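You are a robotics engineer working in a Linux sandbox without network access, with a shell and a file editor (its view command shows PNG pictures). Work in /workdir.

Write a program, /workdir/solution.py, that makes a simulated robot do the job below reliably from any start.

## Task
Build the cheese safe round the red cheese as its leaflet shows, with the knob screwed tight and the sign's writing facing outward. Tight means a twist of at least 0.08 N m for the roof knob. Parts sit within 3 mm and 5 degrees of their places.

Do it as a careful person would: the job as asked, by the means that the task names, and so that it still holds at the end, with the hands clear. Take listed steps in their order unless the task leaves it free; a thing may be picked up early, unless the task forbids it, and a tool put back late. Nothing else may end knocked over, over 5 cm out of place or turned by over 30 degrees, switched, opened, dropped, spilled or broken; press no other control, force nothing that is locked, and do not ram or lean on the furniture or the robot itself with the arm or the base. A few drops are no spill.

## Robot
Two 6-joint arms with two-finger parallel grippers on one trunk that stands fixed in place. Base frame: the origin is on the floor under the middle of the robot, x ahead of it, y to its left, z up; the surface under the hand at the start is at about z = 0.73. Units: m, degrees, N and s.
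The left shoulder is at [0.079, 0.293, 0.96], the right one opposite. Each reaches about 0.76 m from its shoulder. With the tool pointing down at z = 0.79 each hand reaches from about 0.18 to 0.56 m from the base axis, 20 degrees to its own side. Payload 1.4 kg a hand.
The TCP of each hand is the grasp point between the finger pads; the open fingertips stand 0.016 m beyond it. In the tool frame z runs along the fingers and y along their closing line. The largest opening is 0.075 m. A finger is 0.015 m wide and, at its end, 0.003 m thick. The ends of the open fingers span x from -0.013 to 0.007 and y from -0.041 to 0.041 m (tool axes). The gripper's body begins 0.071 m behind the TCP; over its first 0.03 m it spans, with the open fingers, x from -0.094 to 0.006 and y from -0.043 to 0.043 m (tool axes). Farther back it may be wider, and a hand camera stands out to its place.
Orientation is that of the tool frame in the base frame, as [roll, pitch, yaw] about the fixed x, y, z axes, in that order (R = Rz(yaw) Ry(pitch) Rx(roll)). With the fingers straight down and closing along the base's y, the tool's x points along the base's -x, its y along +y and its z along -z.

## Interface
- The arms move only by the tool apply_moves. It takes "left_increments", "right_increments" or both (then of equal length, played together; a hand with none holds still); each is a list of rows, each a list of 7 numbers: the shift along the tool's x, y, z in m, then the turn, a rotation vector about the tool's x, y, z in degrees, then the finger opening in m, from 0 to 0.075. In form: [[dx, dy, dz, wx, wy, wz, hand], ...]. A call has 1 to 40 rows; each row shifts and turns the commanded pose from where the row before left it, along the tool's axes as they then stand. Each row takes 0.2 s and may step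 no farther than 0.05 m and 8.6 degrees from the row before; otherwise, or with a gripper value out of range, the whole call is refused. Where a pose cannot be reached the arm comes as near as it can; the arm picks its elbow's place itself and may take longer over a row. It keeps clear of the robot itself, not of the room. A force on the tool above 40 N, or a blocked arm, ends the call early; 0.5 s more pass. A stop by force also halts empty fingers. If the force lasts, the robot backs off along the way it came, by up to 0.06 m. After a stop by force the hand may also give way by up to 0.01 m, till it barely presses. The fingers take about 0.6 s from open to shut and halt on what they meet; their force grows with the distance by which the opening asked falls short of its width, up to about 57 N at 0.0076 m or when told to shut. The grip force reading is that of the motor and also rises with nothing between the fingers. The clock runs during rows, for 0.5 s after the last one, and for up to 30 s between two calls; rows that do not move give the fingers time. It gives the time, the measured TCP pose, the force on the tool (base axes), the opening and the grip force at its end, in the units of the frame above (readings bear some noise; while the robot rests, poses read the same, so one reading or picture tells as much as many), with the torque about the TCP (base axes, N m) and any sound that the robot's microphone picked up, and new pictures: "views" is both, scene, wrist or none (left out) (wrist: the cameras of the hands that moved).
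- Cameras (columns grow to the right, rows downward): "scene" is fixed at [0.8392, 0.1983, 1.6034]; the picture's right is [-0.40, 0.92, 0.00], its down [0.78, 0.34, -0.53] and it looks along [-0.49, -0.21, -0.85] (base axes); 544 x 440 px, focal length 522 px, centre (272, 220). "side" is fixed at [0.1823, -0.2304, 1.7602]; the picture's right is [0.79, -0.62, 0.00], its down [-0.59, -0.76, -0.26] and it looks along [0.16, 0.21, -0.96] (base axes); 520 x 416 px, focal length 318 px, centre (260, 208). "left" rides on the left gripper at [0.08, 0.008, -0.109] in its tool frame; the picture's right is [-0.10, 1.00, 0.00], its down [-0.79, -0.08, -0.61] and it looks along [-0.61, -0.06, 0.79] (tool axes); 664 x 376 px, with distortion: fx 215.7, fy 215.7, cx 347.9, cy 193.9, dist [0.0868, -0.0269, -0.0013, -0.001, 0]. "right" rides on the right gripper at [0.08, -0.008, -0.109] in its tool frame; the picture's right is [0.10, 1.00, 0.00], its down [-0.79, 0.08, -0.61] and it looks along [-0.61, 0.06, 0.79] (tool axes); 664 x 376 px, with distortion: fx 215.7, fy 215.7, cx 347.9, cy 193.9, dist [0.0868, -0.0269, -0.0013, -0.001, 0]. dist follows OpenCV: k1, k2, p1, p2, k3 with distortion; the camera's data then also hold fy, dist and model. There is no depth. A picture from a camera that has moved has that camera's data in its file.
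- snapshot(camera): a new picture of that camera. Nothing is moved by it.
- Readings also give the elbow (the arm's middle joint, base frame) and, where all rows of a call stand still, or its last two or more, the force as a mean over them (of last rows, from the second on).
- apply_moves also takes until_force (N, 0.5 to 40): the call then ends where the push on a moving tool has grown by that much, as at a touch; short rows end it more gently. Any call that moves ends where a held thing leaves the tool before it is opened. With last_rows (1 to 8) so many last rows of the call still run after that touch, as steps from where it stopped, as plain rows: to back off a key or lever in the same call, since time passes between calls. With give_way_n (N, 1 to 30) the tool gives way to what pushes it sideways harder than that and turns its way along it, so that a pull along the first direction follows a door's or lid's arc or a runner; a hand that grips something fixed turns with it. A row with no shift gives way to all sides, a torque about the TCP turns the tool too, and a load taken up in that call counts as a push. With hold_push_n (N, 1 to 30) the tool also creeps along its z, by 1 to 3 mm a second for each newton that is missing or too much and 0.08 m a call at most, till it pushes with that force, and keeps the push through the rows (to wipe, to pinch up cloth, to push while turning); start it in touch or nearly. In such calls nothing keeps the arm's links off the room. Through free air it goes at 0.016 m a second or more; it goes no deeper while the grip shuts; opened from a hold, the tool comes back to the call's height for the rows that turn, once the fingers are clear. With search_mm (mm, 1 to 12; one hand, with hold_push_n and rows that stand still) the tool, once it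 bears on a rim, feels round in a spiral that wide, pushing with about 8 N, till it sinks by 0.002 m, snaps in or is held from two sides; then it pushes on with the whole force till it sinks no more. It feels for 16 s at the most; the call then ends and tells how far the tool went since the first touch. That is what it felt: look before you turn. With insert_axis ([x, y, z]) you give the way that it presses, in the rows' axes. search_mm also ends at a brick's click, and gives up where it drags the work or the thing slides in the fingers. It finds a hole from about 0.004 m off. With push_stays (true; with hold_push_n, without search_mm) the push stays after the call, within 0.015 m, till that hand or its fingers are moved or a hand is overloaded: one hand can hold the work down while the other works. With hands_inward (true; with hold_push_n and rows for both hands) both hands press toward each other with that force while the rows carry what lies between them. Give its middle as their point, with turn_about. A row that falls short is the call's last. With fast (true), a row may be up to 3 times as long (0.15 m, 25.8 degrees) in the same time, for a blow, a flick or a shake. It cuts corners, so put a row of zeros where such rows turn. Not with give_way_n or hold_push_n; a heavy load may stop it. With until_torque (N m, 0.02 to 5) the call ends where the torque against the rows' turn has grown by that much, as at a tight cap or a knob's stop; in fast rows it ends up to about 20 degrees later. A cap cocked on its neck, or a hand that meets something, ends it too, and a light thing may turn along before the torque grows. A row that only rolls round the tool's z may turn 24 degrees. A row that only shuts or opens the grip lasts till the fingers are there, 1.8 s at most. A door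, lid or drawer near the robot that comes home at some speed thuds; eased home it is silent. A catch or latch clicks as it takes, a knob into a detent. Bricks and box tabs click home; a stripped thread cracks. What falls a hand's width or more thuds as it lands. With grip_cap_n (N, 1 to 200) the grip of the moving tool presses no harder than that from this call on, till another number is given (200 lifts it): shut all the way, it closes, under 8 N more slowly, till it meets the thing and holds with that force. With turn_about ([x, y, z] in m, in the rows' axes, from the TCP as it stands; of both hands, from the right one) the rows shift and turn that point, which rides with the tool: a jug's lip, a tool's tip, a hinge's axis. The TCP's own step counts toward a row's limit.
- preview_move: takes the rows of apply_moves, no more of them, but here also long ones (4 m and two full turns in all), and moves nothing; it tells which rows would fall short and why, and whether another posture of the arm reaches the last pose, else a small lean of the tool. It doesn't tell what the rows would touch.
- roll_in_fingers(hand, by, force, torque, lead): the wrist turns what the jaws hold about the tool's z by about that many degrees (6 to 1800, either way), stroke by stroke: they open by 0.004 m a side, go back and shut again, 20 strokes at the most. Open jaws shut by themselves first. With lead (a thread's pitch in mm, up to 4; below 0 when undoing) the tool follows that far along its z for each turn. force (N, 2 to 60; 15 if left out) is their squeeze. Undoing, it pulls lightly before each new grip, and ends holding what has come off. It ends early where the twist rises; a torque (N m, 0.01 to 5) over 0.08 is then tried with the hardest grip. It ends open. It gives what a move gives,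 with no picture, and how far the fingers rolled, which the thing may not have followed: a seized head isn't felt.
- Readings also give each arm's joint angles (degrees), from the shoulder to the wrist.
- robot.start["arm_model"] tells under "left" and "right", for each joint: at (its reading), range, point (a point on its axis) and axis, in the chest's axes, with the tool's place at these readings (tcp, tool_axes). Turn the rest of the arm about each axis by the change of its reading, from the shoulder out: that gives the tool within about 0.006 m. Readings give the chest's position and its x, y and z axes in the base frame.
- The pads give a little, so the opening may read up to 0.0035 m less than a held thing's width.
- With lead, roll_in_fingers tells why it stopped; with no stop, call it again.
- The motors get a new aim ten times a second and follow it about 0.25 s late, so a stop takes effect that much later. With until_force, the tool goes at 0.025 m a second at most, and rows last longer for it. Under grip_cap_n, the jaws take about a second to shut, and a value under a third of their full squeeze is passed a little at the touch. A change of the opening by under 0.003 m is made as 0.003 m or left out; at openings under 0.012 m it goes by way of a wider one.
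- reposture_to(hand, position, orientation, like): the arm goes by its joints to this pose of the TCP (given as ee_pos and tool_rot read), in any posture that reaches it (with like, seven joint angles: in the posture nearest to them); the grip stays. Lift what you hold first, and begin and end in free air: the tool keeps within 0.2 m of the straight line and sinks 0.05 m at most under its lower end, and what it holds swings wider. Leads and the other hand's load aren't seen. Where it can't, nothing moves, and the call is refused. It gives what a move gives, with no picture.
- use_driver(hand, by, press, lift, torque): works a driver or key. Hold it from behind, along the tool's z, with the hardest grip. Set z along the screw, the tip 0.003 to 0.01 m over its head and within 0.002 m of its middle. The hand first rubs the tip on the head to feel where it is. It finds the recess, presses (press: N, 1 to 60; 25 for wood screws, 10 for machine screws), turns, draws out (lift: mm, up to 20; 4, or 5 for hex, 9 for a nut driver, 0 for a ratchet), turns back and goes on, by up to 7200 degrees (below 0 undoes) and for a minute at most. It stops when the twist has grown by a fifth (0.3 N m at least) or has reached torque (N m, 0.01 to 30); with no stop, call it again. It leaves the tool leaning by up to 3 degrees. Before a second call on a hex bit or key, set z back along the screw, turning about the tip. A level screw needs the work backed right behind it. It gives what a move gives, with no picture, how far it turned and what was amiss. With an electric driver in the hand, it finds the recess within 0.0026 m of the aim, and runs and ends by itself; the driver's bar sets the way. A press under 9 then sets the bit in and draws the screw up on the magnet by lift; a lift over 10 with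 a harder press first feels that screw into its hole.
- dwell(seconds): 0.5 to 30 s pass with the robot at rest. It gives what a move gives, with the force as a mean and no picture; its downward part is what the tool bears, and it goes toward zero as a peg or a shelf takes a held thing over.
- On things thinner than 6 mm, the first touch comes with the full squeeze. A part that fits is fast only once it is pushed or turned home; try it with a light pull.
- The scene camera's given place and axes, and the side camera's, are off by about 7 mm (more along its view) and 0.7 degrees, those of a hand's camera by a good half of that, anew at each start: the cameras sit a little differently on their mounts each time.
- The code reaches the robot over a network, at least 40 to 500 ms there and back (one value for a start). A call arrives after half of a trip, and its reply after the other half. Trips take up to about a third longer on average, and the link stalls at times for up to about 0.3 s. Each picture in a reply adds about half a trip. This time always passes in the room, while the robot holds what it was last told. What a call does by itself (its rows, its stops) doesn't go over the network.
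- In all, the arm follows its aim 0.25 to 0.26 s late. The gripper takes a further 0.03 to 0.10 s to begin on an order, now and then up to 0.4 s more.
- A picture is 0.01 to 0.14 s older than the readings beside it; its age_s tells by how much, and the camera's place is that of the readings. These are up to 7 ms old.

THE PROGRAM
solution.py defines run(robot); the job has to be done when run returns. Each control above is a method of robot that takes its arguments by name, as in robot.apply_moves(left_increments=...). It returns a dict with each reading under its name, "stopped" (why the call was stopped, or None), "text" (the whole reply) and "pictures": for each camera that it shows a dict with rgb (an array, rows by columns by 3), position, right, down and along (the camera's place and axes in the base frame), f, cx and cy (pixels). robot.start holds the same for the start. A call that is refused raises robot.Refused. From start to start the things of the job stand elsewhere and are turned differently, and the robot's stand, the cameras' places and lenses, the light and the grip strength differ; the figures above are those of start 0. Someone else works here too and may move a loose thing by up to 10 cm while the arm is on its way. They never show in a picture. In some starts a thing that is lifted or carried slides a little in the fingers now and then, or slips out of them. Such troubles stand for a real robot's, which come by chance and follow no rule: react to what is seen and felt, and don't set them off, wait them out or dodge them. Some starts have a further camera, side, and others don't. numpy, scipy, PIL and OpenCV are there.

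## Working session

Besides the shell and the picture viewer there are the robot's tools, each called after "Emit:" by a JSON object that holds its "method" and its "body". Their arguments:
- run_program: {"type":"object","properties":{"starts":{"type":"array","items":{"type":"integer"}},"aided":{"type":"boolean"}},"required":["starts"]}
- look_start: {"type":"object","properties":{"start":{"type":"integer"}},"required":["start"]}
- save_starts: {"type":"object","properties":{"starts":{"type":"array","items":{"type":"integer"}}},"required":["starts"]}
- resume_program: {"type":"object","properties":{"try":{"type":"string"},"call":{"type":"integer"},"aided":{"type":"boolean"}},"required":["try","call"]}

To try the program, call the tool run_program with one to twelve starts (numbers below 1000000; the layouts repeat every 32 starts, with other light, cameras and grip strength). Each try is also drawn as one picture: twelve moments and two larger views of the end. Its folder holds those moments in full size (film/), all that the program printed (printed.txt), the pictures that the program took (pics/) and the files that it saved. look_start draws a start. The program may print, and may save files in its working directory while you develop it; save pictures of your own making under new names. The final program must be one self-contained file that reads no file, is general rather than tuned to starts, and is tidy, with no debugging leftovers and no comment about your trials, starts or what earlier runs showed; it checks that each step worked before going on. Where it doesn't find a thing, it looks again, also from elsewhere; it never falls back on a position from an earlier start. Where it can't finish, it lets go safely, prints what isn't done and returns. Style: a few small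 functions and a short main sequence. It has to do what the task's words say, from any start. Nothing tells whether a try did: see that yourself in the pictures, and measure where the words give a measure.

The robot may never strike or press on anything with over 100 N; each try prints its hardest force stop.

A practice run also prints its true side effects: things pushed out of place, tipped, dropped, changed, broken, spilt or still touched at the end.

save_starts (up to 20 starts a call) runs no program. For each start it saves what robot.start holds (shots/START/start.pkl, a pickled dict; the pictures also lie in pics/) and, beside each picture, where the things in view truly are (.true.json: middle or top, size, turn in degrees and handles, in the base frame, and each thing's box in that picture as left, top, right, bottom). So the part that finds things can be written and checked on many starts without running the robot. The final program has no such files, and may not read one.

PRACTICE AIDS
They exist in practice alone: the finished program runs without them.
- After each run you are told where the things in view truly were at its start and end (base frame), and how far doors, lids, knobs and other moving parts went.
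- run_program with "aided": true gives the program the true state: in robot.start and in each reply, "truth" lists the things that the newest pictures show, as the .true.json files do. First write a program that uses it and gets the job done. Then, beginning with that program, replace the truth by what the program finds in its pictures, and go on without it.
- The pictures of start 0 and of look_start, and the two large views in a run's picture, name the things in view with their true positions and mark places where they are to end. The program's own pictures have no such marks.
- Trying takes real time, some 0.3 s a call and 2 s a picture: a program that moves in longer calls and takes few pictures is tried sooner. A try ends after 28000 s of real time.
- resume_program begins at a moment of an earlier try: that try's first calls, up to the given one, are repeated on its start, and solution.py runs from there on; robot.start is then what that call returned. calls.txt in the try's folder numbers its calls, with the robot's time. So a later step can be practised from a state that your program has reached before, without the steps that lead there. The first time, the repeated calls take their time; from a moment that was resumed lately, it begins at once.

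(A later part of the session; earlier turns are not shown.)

```bash
cd /workdir && ls && wc -l src/*.py && cat src/a_geom.py src/b_kit.py
```

```text
G.json
H.json
X.pkl
__pycache__
ba.py
ba_frames.pkl
ba_poses.pkl
baf.py
body.py
body2.py
build.sh
dr.sh
dry.py
dry_patch.py
e1.py
e2.py
e3.py
e4.py
e5.py
e6.py
e7.py
ed.py
geo.py
hl.sh
kin.py
lg.sh
lib.py
mont.py
o.py
pics
plot.py
pv.py
reach.py
res.sh
runs
shape.py
shots
sm.sh
solution.py
src
src_old
src_v4
start0
t1.py
t10.py
t11.py
t12.py
t13.py
t14.py
t15.py
t16.py
t17.py
t18.py
t19.py
t2.py
t20.py
t21.py
t22.py
t3.py
t4.py
t5.py
t6.py
t7.py
t8.py
t9.py
v
vis.py
  181 src/a_geom.py
   67 src/b_kit.py
  163 src/c_vision.py
  229 src/d_arm.py
  115 src/dev.py
  230 src/e_bench.py
  213 src/f_hands.py
  203 src/g_steps.py
   31 src/h_main.py
 1432 total
"""Builds the cheese safe: dish, cheese, posts, screens, roof, knob and sign, in the leaflet's order.

Lengths are in mm. The board frame has its origin on the table under the middle of the base's ring,
x away from the robot and z up. The hand cameras are located by fitting the edges of a model of the
kit to their pictures, and every fit also refines a model of that arm's errors.
"""
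from contextlib import suppress
from functools import lru_cache
from itertools import accumulate

import cv2
import numpy as np
from numpy.linalg import inv, norm
from scipy.ndimage import gaussian_filter1d
from scipy.spatial.transform import Rotation


class Failed(Exception):
    """A step could not be done."""


class Stopped(Failed):
    """The robot ended a move early."""


class Awkward(Failed):
    """No grip takes a part from where it lies to where it is wanted."""


# ---------------------------------------------------------------- poses

DOWN = np.array([0, 0, -1.])


def pose(turn=np.eye(3), place=(0, 0, 0)):
    T = np.eye(4)
    T[:3, :3], T[:3, 3] = turn, place
    return T


def twist(x):
    return pose(cv2.Rodrigues(np.array(x[3:], float))[0], x[:3])


def untwist(T):
    return np.r_[T[:3, 3], Rotation.from_matrix(T[:3, :3]).as_rotvec()]


def at(x=0, y=0, z=0, yaw=0):
    return twist([x, y, z, 0, 0, np.radians(yaw)])


def aim(place, heading=0, lean=0):
    """Tool pose with the fingers leaning from straight down toward the heading."""
    return at(*place, heading) @ tipped(180 - lean)


def gap(A, B):
    """Shift and turn, in the common axes, that take pose A to pose B."""
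    return np.r_[B[:3, 3] - A[:3, 3], Rotation.from_matrix(B[:3, :3] @ A[:3, :3].T).as_rotvec()]


def nudged(T, step):
    return pose(twist(step)[:3, :3] @ T[:3, :3], T[:3, 3] + step[:3])


def raised(T, height):
    return at(z=height) @ T


def tipped(angle):
    return twist([0, 0, 0, 0, np.radians(angle), 0])


def tilt(T):
    return np.degrees(np.arccos(np.clip(T[2, 2], -1, 1)))


def heading_of(tool):
    return np.degrees(np.arctan2(-tool[0, 1], tool[1, 1]))


def apply(T, points):
    return np.asarray(points) @ T[:3, :3].T + T[:3, 3]


def cross(a, b):
    return a[..., [1, 2, 0]] * b[..., [2, 0, 1]] - a[..., [2, 0, 1]] * b[..., [1, 2, 0]]


def unit(v):
    return v / np.maximum(norm(v, axis=-1, keepdims=True), 1e-12)


def slope(f, x, steps):
    """Jacobian of f at x by forward differences."""
    here = f(x)
    return np.stack([(f(x + d) - here) / d.sum() for d in np.diag(steps)], -1)


def spread(shift, turn):
    """Six standard deviations from those of the shift (mm) and the turn (degrees)."""
    return np.r_[np.ones(3) * shift, np.ones(3) * np.radians(turn)]


# ---------------------------------------------------------------- shapes

class Solid:
    """Convex solid between two polygons. edges: 'all', the 'outline', the 'top' ones or 'none' show in pictures."""

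    def __init__(self, low, high, colour, edges='all'):
        low, high = np.array(low, float), np.array(high, float)
        n = len(low)
        k = np.arange(n)
        after = (k + 1) % n
        self.corners, self.colour = np.vstack([low, high]), np.array(colour, float)
        self.middle = self.corners.mean(0)
        self.radius = norm(self.corners - self.middle, axis=1).max()
        normals = np.vstack([np.cross(high[after] - low, high - low[after]),
                             np.cross(low, low[after]).sum(0), np.cross(high, high[after]).sum(0)])
        faces = np.vstack([(low + high + low[after] + high[after]) / 4, low.mean(0), high.mean(0)])
        self.normals = unit(normals * np.sign(((faces - self.middle) * normals).sum(1))[:, None])
        self.offsets = (self.normals * faces).sum(1)
        table = np.r_[np.c_[k + n, after + n, k, 0 * k + n + 1], np.c_[k, after, k, 0 * k + n],
                      np.c_[after, after + n, k, after]]
        self.edges, self.creased = table[:{'top': n, 'none': 0}.get(edges)], edges != 'outline'
        self.outline = np.vstack([np.linspace(a, b, int(norm(b - a) / 6) + 2) for a, b in self.corners[table[::1 + n // 8, :2]]])


def box(x0, x1, y0, y1, z0, z1, colour, edges='all'):
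    outline = [(x0, y0), (x1, y0), (x1, y1), (x0, y1)]
    return Solid([(*p, z0) for p in outline], [(*p, z1) for p in outline], colour, edges)


def block(x, y, half_x, half_y, z0, z1, colour, edges='all'):
    return box(x - half_x, x + half_x, y - half_y, y + half_y, z0, z1, colour, edges)


def drum(r0, r1, z0, z1, colour, x=0, y=0, edges='all'):
    n = 32 if r0 > 8 else 16
    a = np.arange(n) * 2 * np.pi / n
    ring = np.c_[np.cos(a), np.sin(a), 0 * a] * (1 + (np.pi / n) ** 2 / 3)
    return Solid(ring * r0 + [x, y, z0], ring * r1 + [x, y, z1], colour, edges)


def cast(scene, eye, rays):
    """First hits of rays on a list of (solids, pose): distance, index in the list, normal, colour."""
    count = len(rays)
    depth, which = np.full(count, np.inf), np.full(count, -1)
    normal, colour = np.zeros((count, 3)), np.tile(UNKNOWN, (count, 1))
    for index, (solids, T) in enumerate(scene):
        start, ways = apply(inv(T), eye), rays @ T[:3, :3]
        for solid in solids:
            to = solid.middle - start
            along = ways @ to
            i = np.flatnonzero((to @ to - along ** 2 < solid.radius ** 2) & (along - solid.radius < depth))
            if not len(i):
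                continue
            rate = ways[i] @ solid.normals.T + 1e-12
            cut = (solid.offsets - solid.normals @ start) / rate
            entries = np.where(rate < 0, cut, -np.inf)
            entry = entries.max(1)
            hit = (entry > 30) & (entry < np.minimum(depth[i], np.where(rate > 0, cut, np.inf).min(1)))
            i = i[hit]
            depth[i], which[i], colour[i] = entry[hit], index, solid.colour
            normal[i] = solid.normals[entries[hit].argmax(1)] @ T[:3, :3].T
    return depth, which, normal, colour * (.72 + .28 * np.clip(normal[:, 2:], -.5, 1)) ** 1.3


def clearance(ours, theirs, least=25):
    """Distance between two lists of (solids, pose), if it is under least; below 0 where they cut each other."""
    for scene, other in ((ours, theirs), (theirs, ours)):
        points = np.vstack([apply(T, solid.outline) for solids, T in other for solid in solids])
        low, high = points.min(0), points.max(0)
        for solids, T in scene:
            for solid in solids:
                middle, reach = apply(T, solid.middle), solid.radius + max(least, 0)
                if norm(middle - np.clip(middle, low, high)) < reach:
                    near = points[((points - middle) ** 2).sum(1) < reach ** 2] - T[:3, 3]
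                    least = (near @ (T[:3, :3] @ solid.normals.T) - solid.offsets).max(1).min(initial=least)
    return least

# ---------------------------------------------------------------- the kit

GREEN, WALNUT, PINE, LIME = (92, 130, 92), (128, 85, 65), (200, 150, 90), (215, 210, 195)
CHINA, WAX, SLATE, STEEL = (215, 213, 208), (150, 50, 44), (60, 60, 64), (170, 170, 170)
TABLE, HOLE, MESH, UNKNOWN = (200, 168, 120), (30, 20, 15), (120, 105, 85), (170., 155., 135.)
GROOVE = (100, 72, 38)

BOARD_TOP, BASE_TOP, POST_LENGTH, TENON, PITCH = 10, 34, 95, 15, 62
POST_TOP = BASE_TOP + POST_LENGTH
CORNERS = [(1, -1), (1, 1), (-1, -1), (-1, 1)]

BENCH = [box(-240, 500, -550, 700, -20, 0, TABLE, 'none'), box(-207.4, 116.8, -317.2, 341.7, 0, 10, GREEN),
         block(70.1, 220, 18, 105, 10, 27.8, PINE), block(-101, 252, 86, 65, 10, 30, PINE),
         block(-175, 117, 10, 32, 10, 22, PINE)]
BASE = [box(-101, 80, -80, 80, 10, 34, WALNUT), drum(43.5, 43.5, 34, 39, WALNUT),
        block(-89, 0, 3.2, 27, 33, 34.05, HOLE, 'top'),
        *[block(PITCH * a, PITCH * b, 7.5, 7.5, 33, 34.05, HOLE, 'top') for a, b in CORNERS]]
DISH = [drum(36.5, 38, 0, 20, CHINA), drum(33.8, 33.8, 19, 20.05, (125, 123, 120), edges='top')]
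CHEESE = [drum(28, 28, 6, 36.5, WAX, edges='outline'), drum(23, 28, 0, 6, WAX, edges='none'),
          drum(28, 23, 36.5, 42, WAX, edges='top')]
POST = [box(-12, 6, -12, 6, 0, 95, PINE), box(6, 12, -12, -4.2, 0, 95, PINE), box(-12, -4.2, 6, 12, 0, 95, PINE),
        box(4.2, 12, 4.2, 12, 0, 95, PINE), drum(4, 4, 95, 101.5, PINE, -1, -1), block(0, 0, 7, 7, -15, 0, PINE),
        box(6, 11.7, -4.2, 4.2, 0, 94, GROOVE, 'none'), box(-4.2, 4.2, 6, 11.7, 0, 94, GROOVE, 'none')]
SCREEN = [block(0, 0, 3.5, 55, 80.5, 94, LIME), block(0, 0, 3.5, 55, 0, 13.5, LIME),
          block(0, -48.2, 3.5, 6.8, 13.5, 80.5, LIME), block(0, 48.2, 3.5, 6.8, 13.5, 80.5, LIME),
          block(0, 0, .4, 42, 13, 81, MESH, 'none')]
ROOF = [block(0, 0, 80, 80, 0, 12, WALNUT), drum(2.5, 2.5, 12, 25, STEEL),
        *[drum(4.8, 4.8, 11, 12.05, HOLE, 63 * a, 63 * b, 'top') for a, b in CORNERS]]
KNOB = [drum(9, 9.5, 0, 17, PINE), drum(16, 16, 17, 26, PINE), drum(16, 12, 26, 30, PINE)]
SIGN = [block(0, 0, 2.5, 26, 0, 46, SLATE)]

# Sections of a finger in the tool frame: z, back x, front x, inner y, outer y.
FINGER = [(16, -4.2, 5.2, 0, 2.6), (9, -12.1, 5.6, 0, 4), (-9.4, -27.6, 5.1, .5, 7.3),
          (-51.9, -65.4, 6, 3.3, 23.9), (-63, -70, 7.5, 1.8, 23.7)]
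PALM = [box(-94, 8, -50, 50, -101, -60, SLATE, 'none'), drum(32, 32, -230, -101, SLATE, -44, 0, 'none'),
        box(77, 100, -19, 19, -131, -108, SLATE, 'none'), box(-20, 80, -12, 12, -128, -116, SLATE, 'none')]


@lru_cache(None)
def hand_shape(opening):
    solids = list(PALM)
    for side in (-1, 1):
        cuts = [[(x, side * (opening / 2 + y), z) for x, y in ((back, inner), (front, inner), (front, outer), (back, outer))]
                for z, back, front, inner, outer in FINGER]
        solids += [Solid(a, b, SLATE) for a, b in zip(cuts, cuts[1:])]
    return solids


class Part:
    """A thing on the bench. While held, pose follows the hand by grip; a landmark helps to locate the cameras.

    weight and squeeze are in N. rests are the ways in which it can lie, and wobble is how far (degrees) off them.
    source is the pose from which it was last taken, sunk how deep it stood in a holder there, and
    slack how far it may sit off its seat.
    """

    def __init__(self, name, solids, place=None, weight=0, squeeze=200, rests=(at(),), wobble=2, sunk=0, slack=3.5):
        self.name, self.solids, self.pose, self.weight, self.squeeze = name, solids, place, weight, squeeze
        self.rests, self.wobble, self.sunk, self.slack = rests, wobble, sunk, slack
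        self.landmark, self.source, self.grip, self.width = place is not None, place, None, None
        self.corners = np.vstack([solid.corners for solid in solids])
        self.middle = (self.corners.min(0) + self.corners.max(0)) / 2

    def resting(self, turn, x, y, z):
        """Its pose, turned like this, with its middle over x, y and its lowest point at z."""
        return at(*[x, y] - apply(turn, self.middle)[:2], z - apply(turn, self.corners)[:, 2].min()) @ turn
```

```bash
cd /workdir && cat src/c_vision.py src/d_arm.py
```

```text
# ---------------------------------------------------------------- pictures

def tint(rgb):
    """Redness, yellowness and brightness, as logarithms."""
    log = np.log(rgb + 12)
    return np.stack([log[..., 0] - log[..., 1], log[..., 1] - log[..., 2], log.mean(-1)], -1)


class View:
    """A hand camera's picture, with the camera's pose in the board frame."""

    def __init__(self, picture, camera):
        self.rgb, self.camera = np.asarray(picture['rgb'], np.float32), camera
        self.f, self.lens = picture['f'], picture['dist']
        self.centre = np.array([picture['cx'], picture['cy']]) - .4

    def project(self, points):
        x, y = np.moveaxis(points[..., :2] / np.maximum(points[..., 2:], .1), -1, 0)
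        k1, k2, p1, p2 = self.lens[:4]
        r = np.minimum(x * x + y * y, 3)
        gain = 1 + k1 * r + k2 * r * r + 2 * p1 * y + 2 * p2 * x
        return np.stack([x * gain + p2 * r, y * gain + p1 * r], -1) * self.f + self.centre

    def pixels(self, points):
        return self.project(apply(inv(self.camera), points))

    def rays(self, pixels):
        ways = np.concatenate([(pixels - self.centre) / self.f, np.ones_like(pixels[..., :1])], -1)
        for _ in range(8):
            ways[..., :2] += (pixels - self.project(ways)) / self.f * .9
        return unit(ways) @ self.camera[:3, :3].T

    def shows(self, pixels):
        size = np.array(self.rgb.shape[1::-1])
        return ((pixels > 3) & (pixels < size - 4)).all(-1) & (norm(pixels - self.centre, axis=-1) < 1.6 * self.f)


def sample(image, pixels):
    return cv2.remap(image, pixels.astype(np.float32), None, cv2.INTER_LINEAR, borderMode=cv2.BORDER_REPLICATE)


def edge_points(view, solids, T, spacing):
    """Points and directions, in the board frame, along the outlines and creases that face the camera."""
    eye = apply(inv(T), view.camera[:3, 3])
    ends = []
    for solid in solids:
        a, b, f, g = solid.edges.T
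        front = solid.normals @ eye > solid.offsets
        seen = (front[f] != front[g]) | (front[f] & solid.creased & ((solid.normals[f] * solid.normals[g]).sum(1) < .6))
        ends.append(np.hstack([solid.corners[a[seen]], solid.corners[b[seen]]]))
    a, b = np.hsplit(np.vstack(ends), 2)
    lengths = np.minimum(norm(b - a, axis=1) / norm((a + b) / 2 - eye, axis=1) * view.f / spacing, 60)
    marks = np.arange(.5, lengths.sum())
    i = np.searchsorted(np.cumsum(lengths), marks)
    share = (np.cumsum(lengths)[i] - marks) / lengths[i]
    return apply(T, a[i] + share[:, None] * (b - a)[i]), unit(b - a)[i] @ T[:3, :3].T


class Edges:
    """The clearly visible edge points of the tracked shapes, and the picture's edges across each of them."""

    def __init__(self, view, tracked, others, spacing):
        points, ways = map(np.vstack, zip(*[edge_points(view, *shape, spacing) for shape in tracked]))
        keep = view.shows(view.pixels(points))
        points, ways = points[keep], ways[keep]
        pixels, eye = view.pixels(points), view.camera[:3, 3]
        along, far = view.pixels(points + ways * .1) - pixels, norm(points - eye, axis=1)
        across = unit(along) @ [[0, 1], [-1, 0]]
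        probes = pixels + np.array([-2.2, -.4, .4, 2.2])[:, None, None] * across
        depth, which, normal, colour = [a.reshape(4, len(points), *a.shape[1:])
                                        for a in cast(tracked + others, eye, view.rays(probes.reshape(-1, 2)))]
        steps = norm(np.diff(tint(colour), axis=0), axis=-1)
        same = (abs(np.diff(normal, axis=0)).sum(-1) < .6) & (abs(np.diff(colour, axis=0)).sum(-1) < 25) | (steps < .2 * steps[1])
        grazing = 1 / np.clip(3 * abs((normal[1:3] * unit(points - eye)).sum(-1)), .4, 1)
        own = (abs(depth[1:3] - far) < 4 * grazing) & (which[1:3] < len(tracked))
        keep = same[0] & ~same[1] & same[2] & own.any(0) & (depth.min(0) > .93 * far) & (depth[1:3] > far - 3 * grazing).all(0)
        keep &= norm(along, axis=1) > .025 * view.f / far
        self.view, self.points, self.pixels, self.across = view, points[keep], pixels[keep], across[keep]
        self.contrast = (tint(colour[3]) - tint(colour[0]))[keep]
        self.slack = ([.1, .14, .35] + .35 * abs(self.contrast) + .08 * abs(self.contrast[:, :1])) \
            * np.where((which >= 0).all(0)[keep, None], 1, [3, 3, 2.5])

    def shifts(self, move):
        return ((self.view.pixels(apply(move, self.points)) - self.pixels) * self.across).sum(1)

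    def scan(self, reach):
        """Where brightness or colour steps lie within reach (pixels), and how like the expected step each one is."""
        offsets = np.arange(-reach - 3, reach + 3.1, .5)
        line = self.pixels[:, None] + offsets[:, None] * self.across[:, None]
        along = (self.across @ [[0, 1], [-1, 0]])[:, None]
        rgb = gaussian_filter1d(sum(sample(self.view.rgb, line + k * along) for k in (-1, 0, 1)) / 3, 1.2, axis=1)
        contrast = tint(rgb[:, 9:-1]) - tint(rgb[:, 1:-9])
        like = np.exp(-.5 * (((contrast - self.contrast[:, None]) / self.slack[:, None]) ** 2).sum(-1))
        steep = norm(rgb[:, 5:-3] - rgb[:, 3:-5], axis=-1)
        before, here, after = steep[:, :-2], steep[:, 1:-1], steep[:, 2:]
        peak = np.clip(.25 * (before - after) / np.minimum(before - 2 * here + after, -1e-6), -.5, .5)
        score = (here >= before) * (here > after) * like * here ** 2 / (here ** 2 + 36) * self.view.shows(line[:, 5:-5])
        return offsets[5:-5] + .12 * np.sign(contrast[..., 2]) + peak, score


def nearest_edges(found, score, expected, width):
    """For each point, how far the likeliest edge lies from where it is expected, and its weight."""
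    weights = score * np.exp(-.5 * ((found - expected[:, None]) / width) ** 2)
    best = np.arange(len(weights)), weights.argmax(1)
    return found[best] - expected, weights[best]


def likeliest_step(J, score, reach):
    """The step, in standard deviations, at which most points meet a likely edge."""
    def merit(steps, stage):
        width = max(reach / 5 * .7 ** stage, .8)
        soft = np.minimum(gaussian_filter1d(score, 2 * width, axis=1, mode='constant') * 5 * width, 1)
        columns = np.clip(np.rint((steps @ J.T + reach + .5) * 2).astype(int), 0, soft.shape[1] - 1)
        return soft[np.arange(len(J)), columns].mean(1) - .003 * (steps ** 2).sum(1)
    return best_of(merit, J.shape[1], 5, 1200)


def best_of(score, size, stages, count):
    """Maximises score(steps, stage) by drawing ever closer round the best steps."""
    draw = np.random.default_rng(0)
    best, middle, shape = np.zeros(size), np.zeros(size), np.eye(size)
    for stage in range(stages):
        steps = np.vstack([best, middle + draw.standard_normal((count, size)) @ shape.T])
        top = steps[np.argsort(-score(steps, stage))[:40]]
        best, middle = top[0], (top[0] + top.mean(0)) / 2
        shape = np.linalg.cholesky(np.atleast_2d(np.cov(top.T)) * 1.4 + 1e-6 * np.eye(size))
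    return best


class Fit:
    """Moves the tracked shapes, by a twist in the given frame, till their edges lie on those in the pictures.

    doubt is the twist's covariance, or its six standard deviations. Gives the twist, the move in the
    board frame, the information that the pictures hold on the twist, and the mean match (0 to 1).
    """

    def __init__(self, views, tracked, others, frame, doubt, spacing=4):
        root = np.diag(doubt) if np.ndim(doubt) == 1 else np.linalg.cholesky(doubt)
        back = inv(frame)
        x, self.match, self.count, self.information = np.zeros(6), 0, 0, np.zeros((6, 6))

        def move(x):
            return frame @ twist(root @ x) @ back
        for stage, widths in enumerate(((3, 2.5, 2), (2, 1.5, 1.2, 1), (1, 1, 1))):
            shapes, undo = [(solids, move(x) @ T) for solids, T in tracked], inv(move(x))
            edges = [e for e in (Edges(view, shapes, others, spacing) for view in views) if len(e.points) >= 10]
            if not edges:
                self.match = 0
                break
            J = slope(lambda y: np.concatenate([e.shifts(move(y) @ undo) for e in edges]), x, [1e-3] * 6)
            reach = int(np.clip(2.5 * np.percentile(norm(J, axis=1), 80), 4, (30, 6, 4)[stage]))
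            found, score = map(np.vstack, zip(*[e.scan(reach) for e in edges]))
            step = likeliest_step(J, score, reach) if stage == 0 and reach > 4 else np.zeros(6)
            for width in widths:
                miss, weights = nearest_edges(found, score, J @ step, width)
                self.match, self.count = np.minimum(weights / .4, 1).mean(), len(weights)
                weights = 2 * weights / (1 + (2 * miss / width) ** 2)
                H = J.T @ (weights[:, None] * J)
                step = step + np.linalg.solve(H + np.eye(6), J.T @ (weights * miss) - x - step)
            x = x + step
            self.information = inv(root).T @ H @ inv(root)
        self.twist, self.move, self.surprise = root @ x, move(x), norm(x)

# ---------------------------------------------------------------- arms

class Arm:
    """One arm with a running estimate of its errors: where the board lies from its foot (6), the offsets
    of its joints (6), their play (6), their sag under gravity (6) and the camera's seat on the hand (6)."""

    BOARD, OFFSET, PLAY, SAG, SEAT = [slice(k, k + 6) for k in range(0, 30, 6)]
    STIFFNESS = np.array([80, 80, 80, 10, 10, 10]) * 1000
    BORNE = np.triu(np.tile([0, 12.7, 9.8, 4.4, 3.9, 7.4], (6, 1)))
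    PLAY_SIZE = np.radians([.12, .08, .08, .12, .12, .2])
    BALLS, RADII = np.array([[90, 0, -121], [-40, 0, -180], [-32, 0, -48]]), np.array([32, 48, 76])

    def __init__(self, robot, side):
        self.robot, self.side, self.held = robot, side, None
        self.sign = 1 if side == 'left' else -1
        model, used = robot.start['arm_model'][side], [0, 1, 3, 4, 5, 6]
        chest = np.array(robot.start['chest position']) * 1000
        self.zero, self.limits = np.radians(model['at'])[used], np.radians(model['range'])[used]
        self.limits[2, 0] = np.radians(18)
        self.axes, self.pivots = unit(np.array(model['axis'])[used]), np.array(model['point'])[used] * 1000 + chest
        spins = np.cross(np.eye(3), self.axes[:, None])
        self.screws = np.pad(np.concatenate([spins, -spins @ self.pivots[..., None]], 2), ((0, 0), (0, 1), (0, 0)))
        self.home = pose(Rotation.from_matrix(np.transpose(model['tool_axes'])).as_matrix(),
                         np.array(model['tcp']) * 1000 + chest)
        along = unit(np.array([-.6091, -.0597 * self.sign, .7909]))
        down = unit(np.cross(along, [-.0985 * self.sign, .995, 0]))
        self.mount = pose(np.c_[np.cross(down, along), down, along], [80.1, 8 * self.sign, -109.2])
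        self.board = at(500, -30, 730)
        self.errors = np.zeros(30)
        self.errors[self.SAG] = np.radians([0, .06, .1, .4, .2, 0])
        self.doubt = np.diag(np.r_[spread([60, 80, 6], [1, 1, 5]), np.radians([1, 1.5, 1.5, 2.5, 2, 3.5]), self.PLAY_SIZE,
                                   np.radians([.001, .03, .05, .2, .15, .001]), spread([2.5, 2.5, 4], .25)] ** 2)
        self.q = self.zero
        self.take(robot.start)
        self.command, self.in_step, self.opening = self.reading, True, 75

    def take(self, reply):
        """Takes in a reply's readings; the play is forgotten as the joints move."""
        self.reply, side = reply, self.side
        self.reading = pose(Rotation.from_euler('xyz', reply[side + '_tool_rot'], degrees=True).as_matrix(),
                            np.array(reply[side + '_ee_pos']) * 1000)
        self.width, self.force = reply[side + '_grip_width'] * 1000, np.array(reply[side + '_contact_force'])
        q = self.settle(self.chain, self.reading, np.radians(reply[side + '_joint angles'])[[0, 1, 3, 4, 5, 6]])
        kept = np.ones(30)
        kept[self.PLAY] = .9 * np.exp(-abs(q - self.q) / .2)
        self.errors, self.doubt, self.q = self.errors * kept, self.doubt * np.outer(kept, kept), q
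        self.doubt[self.PLAY, self.PLAY] += np.diag((1 - kept[self.PLAY] ** 2) * self.PLAY_SIZE ** 2)
        if self.held:
            self.held.pose = self.tool() @ self.held.grip

    def chain(self, q):
        """The tool's pose at these joint angles, its Jacobian and the joints' places."""
        angles = (q - self.zero)[:, None, None]
        turns = np.eye(4) + np.sin(angles) * self.screws + (1 - np.cos(angles)) * self.screws @ self.screws
        links = np.array(list(accumulate(turns, np.matmul)))
        axes, pivots = (links[:, :3, :3] @ np.stack([self.axes, self.pivots], -1)).transpose(2, 0, 1)
        T, pivots = links[-1] @ self.home, pivots + links[:, :3, 3]
        return T, np.hstack([cross(axes, T[:3, 3] - pivots), axes]).T, pivots

    def true_chain(self, q, errors=None):
        """As chain, with the errors put in and in the board frame."""
        e = self.errors if errors is None else errors
        T, J, p = self.chain(q)
        middles = np.array([p[0], (p[1] + p[2]) / 2, (p[2] + p[3]) / 2, p[3], p[4], p[5] + 40 * T[:3, 2]])
        levers = (self.BORNE[..., None] * (middles - p[:, None])).sum(1)
        torque = (cross(levers, DOWN / 1000) * J[3:].T).sum(1)
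        T, J, p = self.chain(q + e[self.OFFSET] + e[self.PLAY] + e[self.SAG] * torque)
        back = inv(self.board @ twist(e[self.BOARD]))
        return back @ T, (back[:3, :3] @ J.reshape(2, 3, 6)).reshape(6, 6), apply(back, p)

    @staticmethod
    def settle(chain, goal, q):
        """Joint angles near q at which chain gives the goal, or None."""
        scale = spread(1, 300 * 57.3)
        for _ in range(30):
            T, J, _ = chain(q)
            miss, J = gap(T, goal) * scale, J * scale[:, None]
            if abs(miss).max() < .01:
                return q
            step = np.linalg.solve(J.T @ J + 4 * np.eye(6), J.T @ miss)
            q = q + step * min(1, .4 / abs(step).max())
        return None

    def margin(self, q):
        """The least of the joints' margins (degrees) and of the room (mm) between the hand and the trunk's beam."""
        x, _, z = apply(self.chain(q)[0], self.BALLS).T
        beam = np.hypot(np.maximum(x - 143, 0), np.maximum(abs(z - 822) - 26, 0)) - self.RADII
        return min(np.degrees(np.minimum(q - self.limits[:, 0], self.limits[:, 1] - q).min()), beam.min())

    def joints_for(self, goal, margin=1):
        """Joint angles that truly put the tool at the goal, with this margin to spare, or None."""
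        to = (self.board @ goal)[:2, 3] - self.pivots[0, :2]
        bearing = -self.sign * np.arctan2(to[1], to[0])
        q = self.settle(self.true_chain, goal, np.r_[bearing, np.radians([35, 80, 45, 90, 0])])
        return q if q is not None and self.margin(q) > margin else None

    def ease(self, goal):
        """The margin with the tool at the goal; below 0 out of reach."""
        q = self.joints_for(goal, 0)
        return -1 if q is None else self.margin(q)

    def within_reach(self, goal):
        """The goal, leaned, turned and drawn toward the shoulder as far as needed to reach it, or None."""
        out = unit((goal[:3, 3] - self.shoulder()) * [1, 1, 0])
        way = gap(goal, aim(goal[:3, 3] - 90 * out, np.degrees(np.arctan2(out[1], out[0])), 60))
        eased = (nudged(goal, way * k / 16) for k in range(17))
        return next((T for T in eased if self.joints_for(T, 2) is not None), None)

    def shoulder(self):
        return self.true_chain(self.q)[2][1]

    def tool(self):
        return self.true_chain(self.q)[0]

    def camera(self, errors=None):
        e = self.errors if errors is None else errors
        return self.true_chain(self.q, e)[0] @ self.mount @ twist(e[self.SEAT])

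    def aimed(self):
        """Where the command would truly put the tool."""
        q = self.settle(self.chain, self.command, self.q)
        return self.true_chain(q - self.bend(q))[0]

    def bend(self, q, force=(0, 0, 0), point=(0, 0, 0)):
        """How far the soft joints must be commanded beyond q to bear the load and push with this force at that point."""
        T, J, _ = self.true_chain(q)
        wrench = np.r_[force, np.cross(point - T[:3, 3], force)]
        if self.held:
            lifting = [0, 0, self.held.weight]
            wrench = wrench + np.r_[lifting, np.cross(T[:3, :3] @ self.held.grip[:3, 3], lifting)]
        return J.T @ wrench / self.STIFFNESS

    def shape(self):
        return hand_shape(round(self.width, 1)), self.tool()

    def expect(self, place):
        """How a twist of place(errors) depends on the errors, and that twist's covariance."""
        back = inv(place(self.errors))
        J = slope(lambda e: untwist(back @ place(e)), self.errors, [1e-5] * 30)
        return J, J @ self.doubt @ J.T

    def learn(self, place, seen, information):
        """Kalman step: place(errors) was seen to be this pose."""
        errors, noise = self.errors, inv(information + np.diag(spread(300, 90) ** -2)) + np.diag(spread(.1, .03) ** 2)
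        for _ in range(3):
            J = slope(lambda e: untwist(inv(seen) @ place(e)), errors, [1e-5] * 30)
            gain = self.doubt @ J.T @ inv(J @ self.doubt @ J.T + noise)
            errors = self.errors + gain @ (J @ (errors - self.errors) - untwist(inv(seen) @ place(errors)))
        doubt = self.doubt - gain @ J @ self.doubt
        self.errors, self.doubt = errors, (doubt + doubt.T) / 2
        if self.held:
            self.held.pose = self.tool() @ self.held.grip

    def play(self, commands, **options):
        """Runs through commanded poses, 0.2 s each."""
        commands = [T for start, end in zip([self.command] + commands, commands) for T in line(start, end, 45, 8.3)]
        for first in range(0, len(commands), 40):
            rows = []
            for T in commands[first:first + 40]:
                step = untwist(inv(self.command) @ T)
                shift, turn = step[:3].round(1), np.degrees(step[3:]).round(2)
                rows.append([*(shift / 1000).tolist(), *turn.tolist(), float(self.opening) / 1000])
                self.command = self.command @ twist(np.r_[shift, np.radians(turn)])
            self.take(self.robot.apply_moves(**{self.side + '_increments': rows}, **options))
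            if self.reply['stopped'] or 'out of reach' in self.reply['text']:
                self.command, self.in_step = self.reading, False
                raise Stopped(self.reply['stopped'] or 'the %s arm fell short' % self.side)
            if self.held and self.opening == 0 and self.width < self.held.width / 2:
                raise Failed('the %s slipped from the fingers' % self.held.name)

    def route(self, goals, pace):
        """Commanded poses from goal to goal, evenly in the joints, about pace mm apart."""
        commands, q = [], self.settle(self.chain, self.command, self.q)
        for goal in goals:
            end = self.joints_for(goal, 0)
            if end is None:
                raise Failed('the %s arm cannot reach' % self.side)
            end = end + self.bend(end)
            way = gap(self.chain(q)[0], self.chain(end)[0])
            count = int(max(norm(way[:3]) / pace, np.degrees(max(norm(way[3:]), abs(end - q).max())) / min(6, pace / 2))) + 1
            commands += [self.chain(q + (end - q) * k / count)[0] for k in range(1, count + 1)]
            q = end
        return commands

    def move(self, *goals, pace=25, **options):
        self.play(self.route(goals, pace), **options)

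    def slide(self, goal, pace=8, **options):
        """Moves in a straight line."""
        start = self.aimed()
        way = gap(start, goal)
        count = int(norm(way[:3]) / 15) + 1
        self.move(*[nudged(start, way * k / count) for k in range(1, count + 1)], pace=pace, **options)

    def fingers(self, opening, **options):
        self.opening = opening
        self.play([self.command] * 3, **options)

    def shake_out(self, command):
        """Commands that swing ever less round this one, which frees the joints from their friction."""
        q = self.settle(self.chain, command, self.q)
        return [self.chain(q + np.radians([.6, .9, .6, -.7, .8, .8]) * (-.8) ** k)[0] for k in range(8)] + [command]

    def steady(self):
        """Comes to rest at the command, in free air; after a stop this tells where the robot's command lies."""
        self.play(self.shake_out(self.command))
        expected = self.chain(self.q + self.bend(self.q))[0]
        if not self.in_step or norm(gap(self.command, expected)[:3]) > 3:
            self.command, self.in_step = expected, True

    def correct(self, goal):
        """Takes out, in free air, what is left between the tool and the goal."""
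        aim_at = nudged(self.aimed(), gap(self.tool(), goal))
        self.play(self.shake_out(self.route([aim_at], 25)[-1]))

    def pressing(self, goal, force=(0, 0, 0), point=(0, 0, 0)):
        """The command under which the tool stays at the goal while it pushes with this force at that point."""
        q = self.joints_for(goal, -2)
        if q is None:
            raise Failed('the %s arm cannot reach' % self.side)
        return self.chain(np.clip(q + self.bend(q, force, point), *(self.limits + np.radians([1, -1])).T))[0]


def line(start, end, pace, turn=None):
    """Poses from start (left out) to end, at most pace mm and turn degrees apart."""
    way = gap(start, end)
    count = int(max(norm(way[:3]) / pace, np.degrees(norm(way[3:])) / (turn or pace / 2.5))) + 1
    return [nudged(start, way * k / count) for k in range(1, count + 1)]
```

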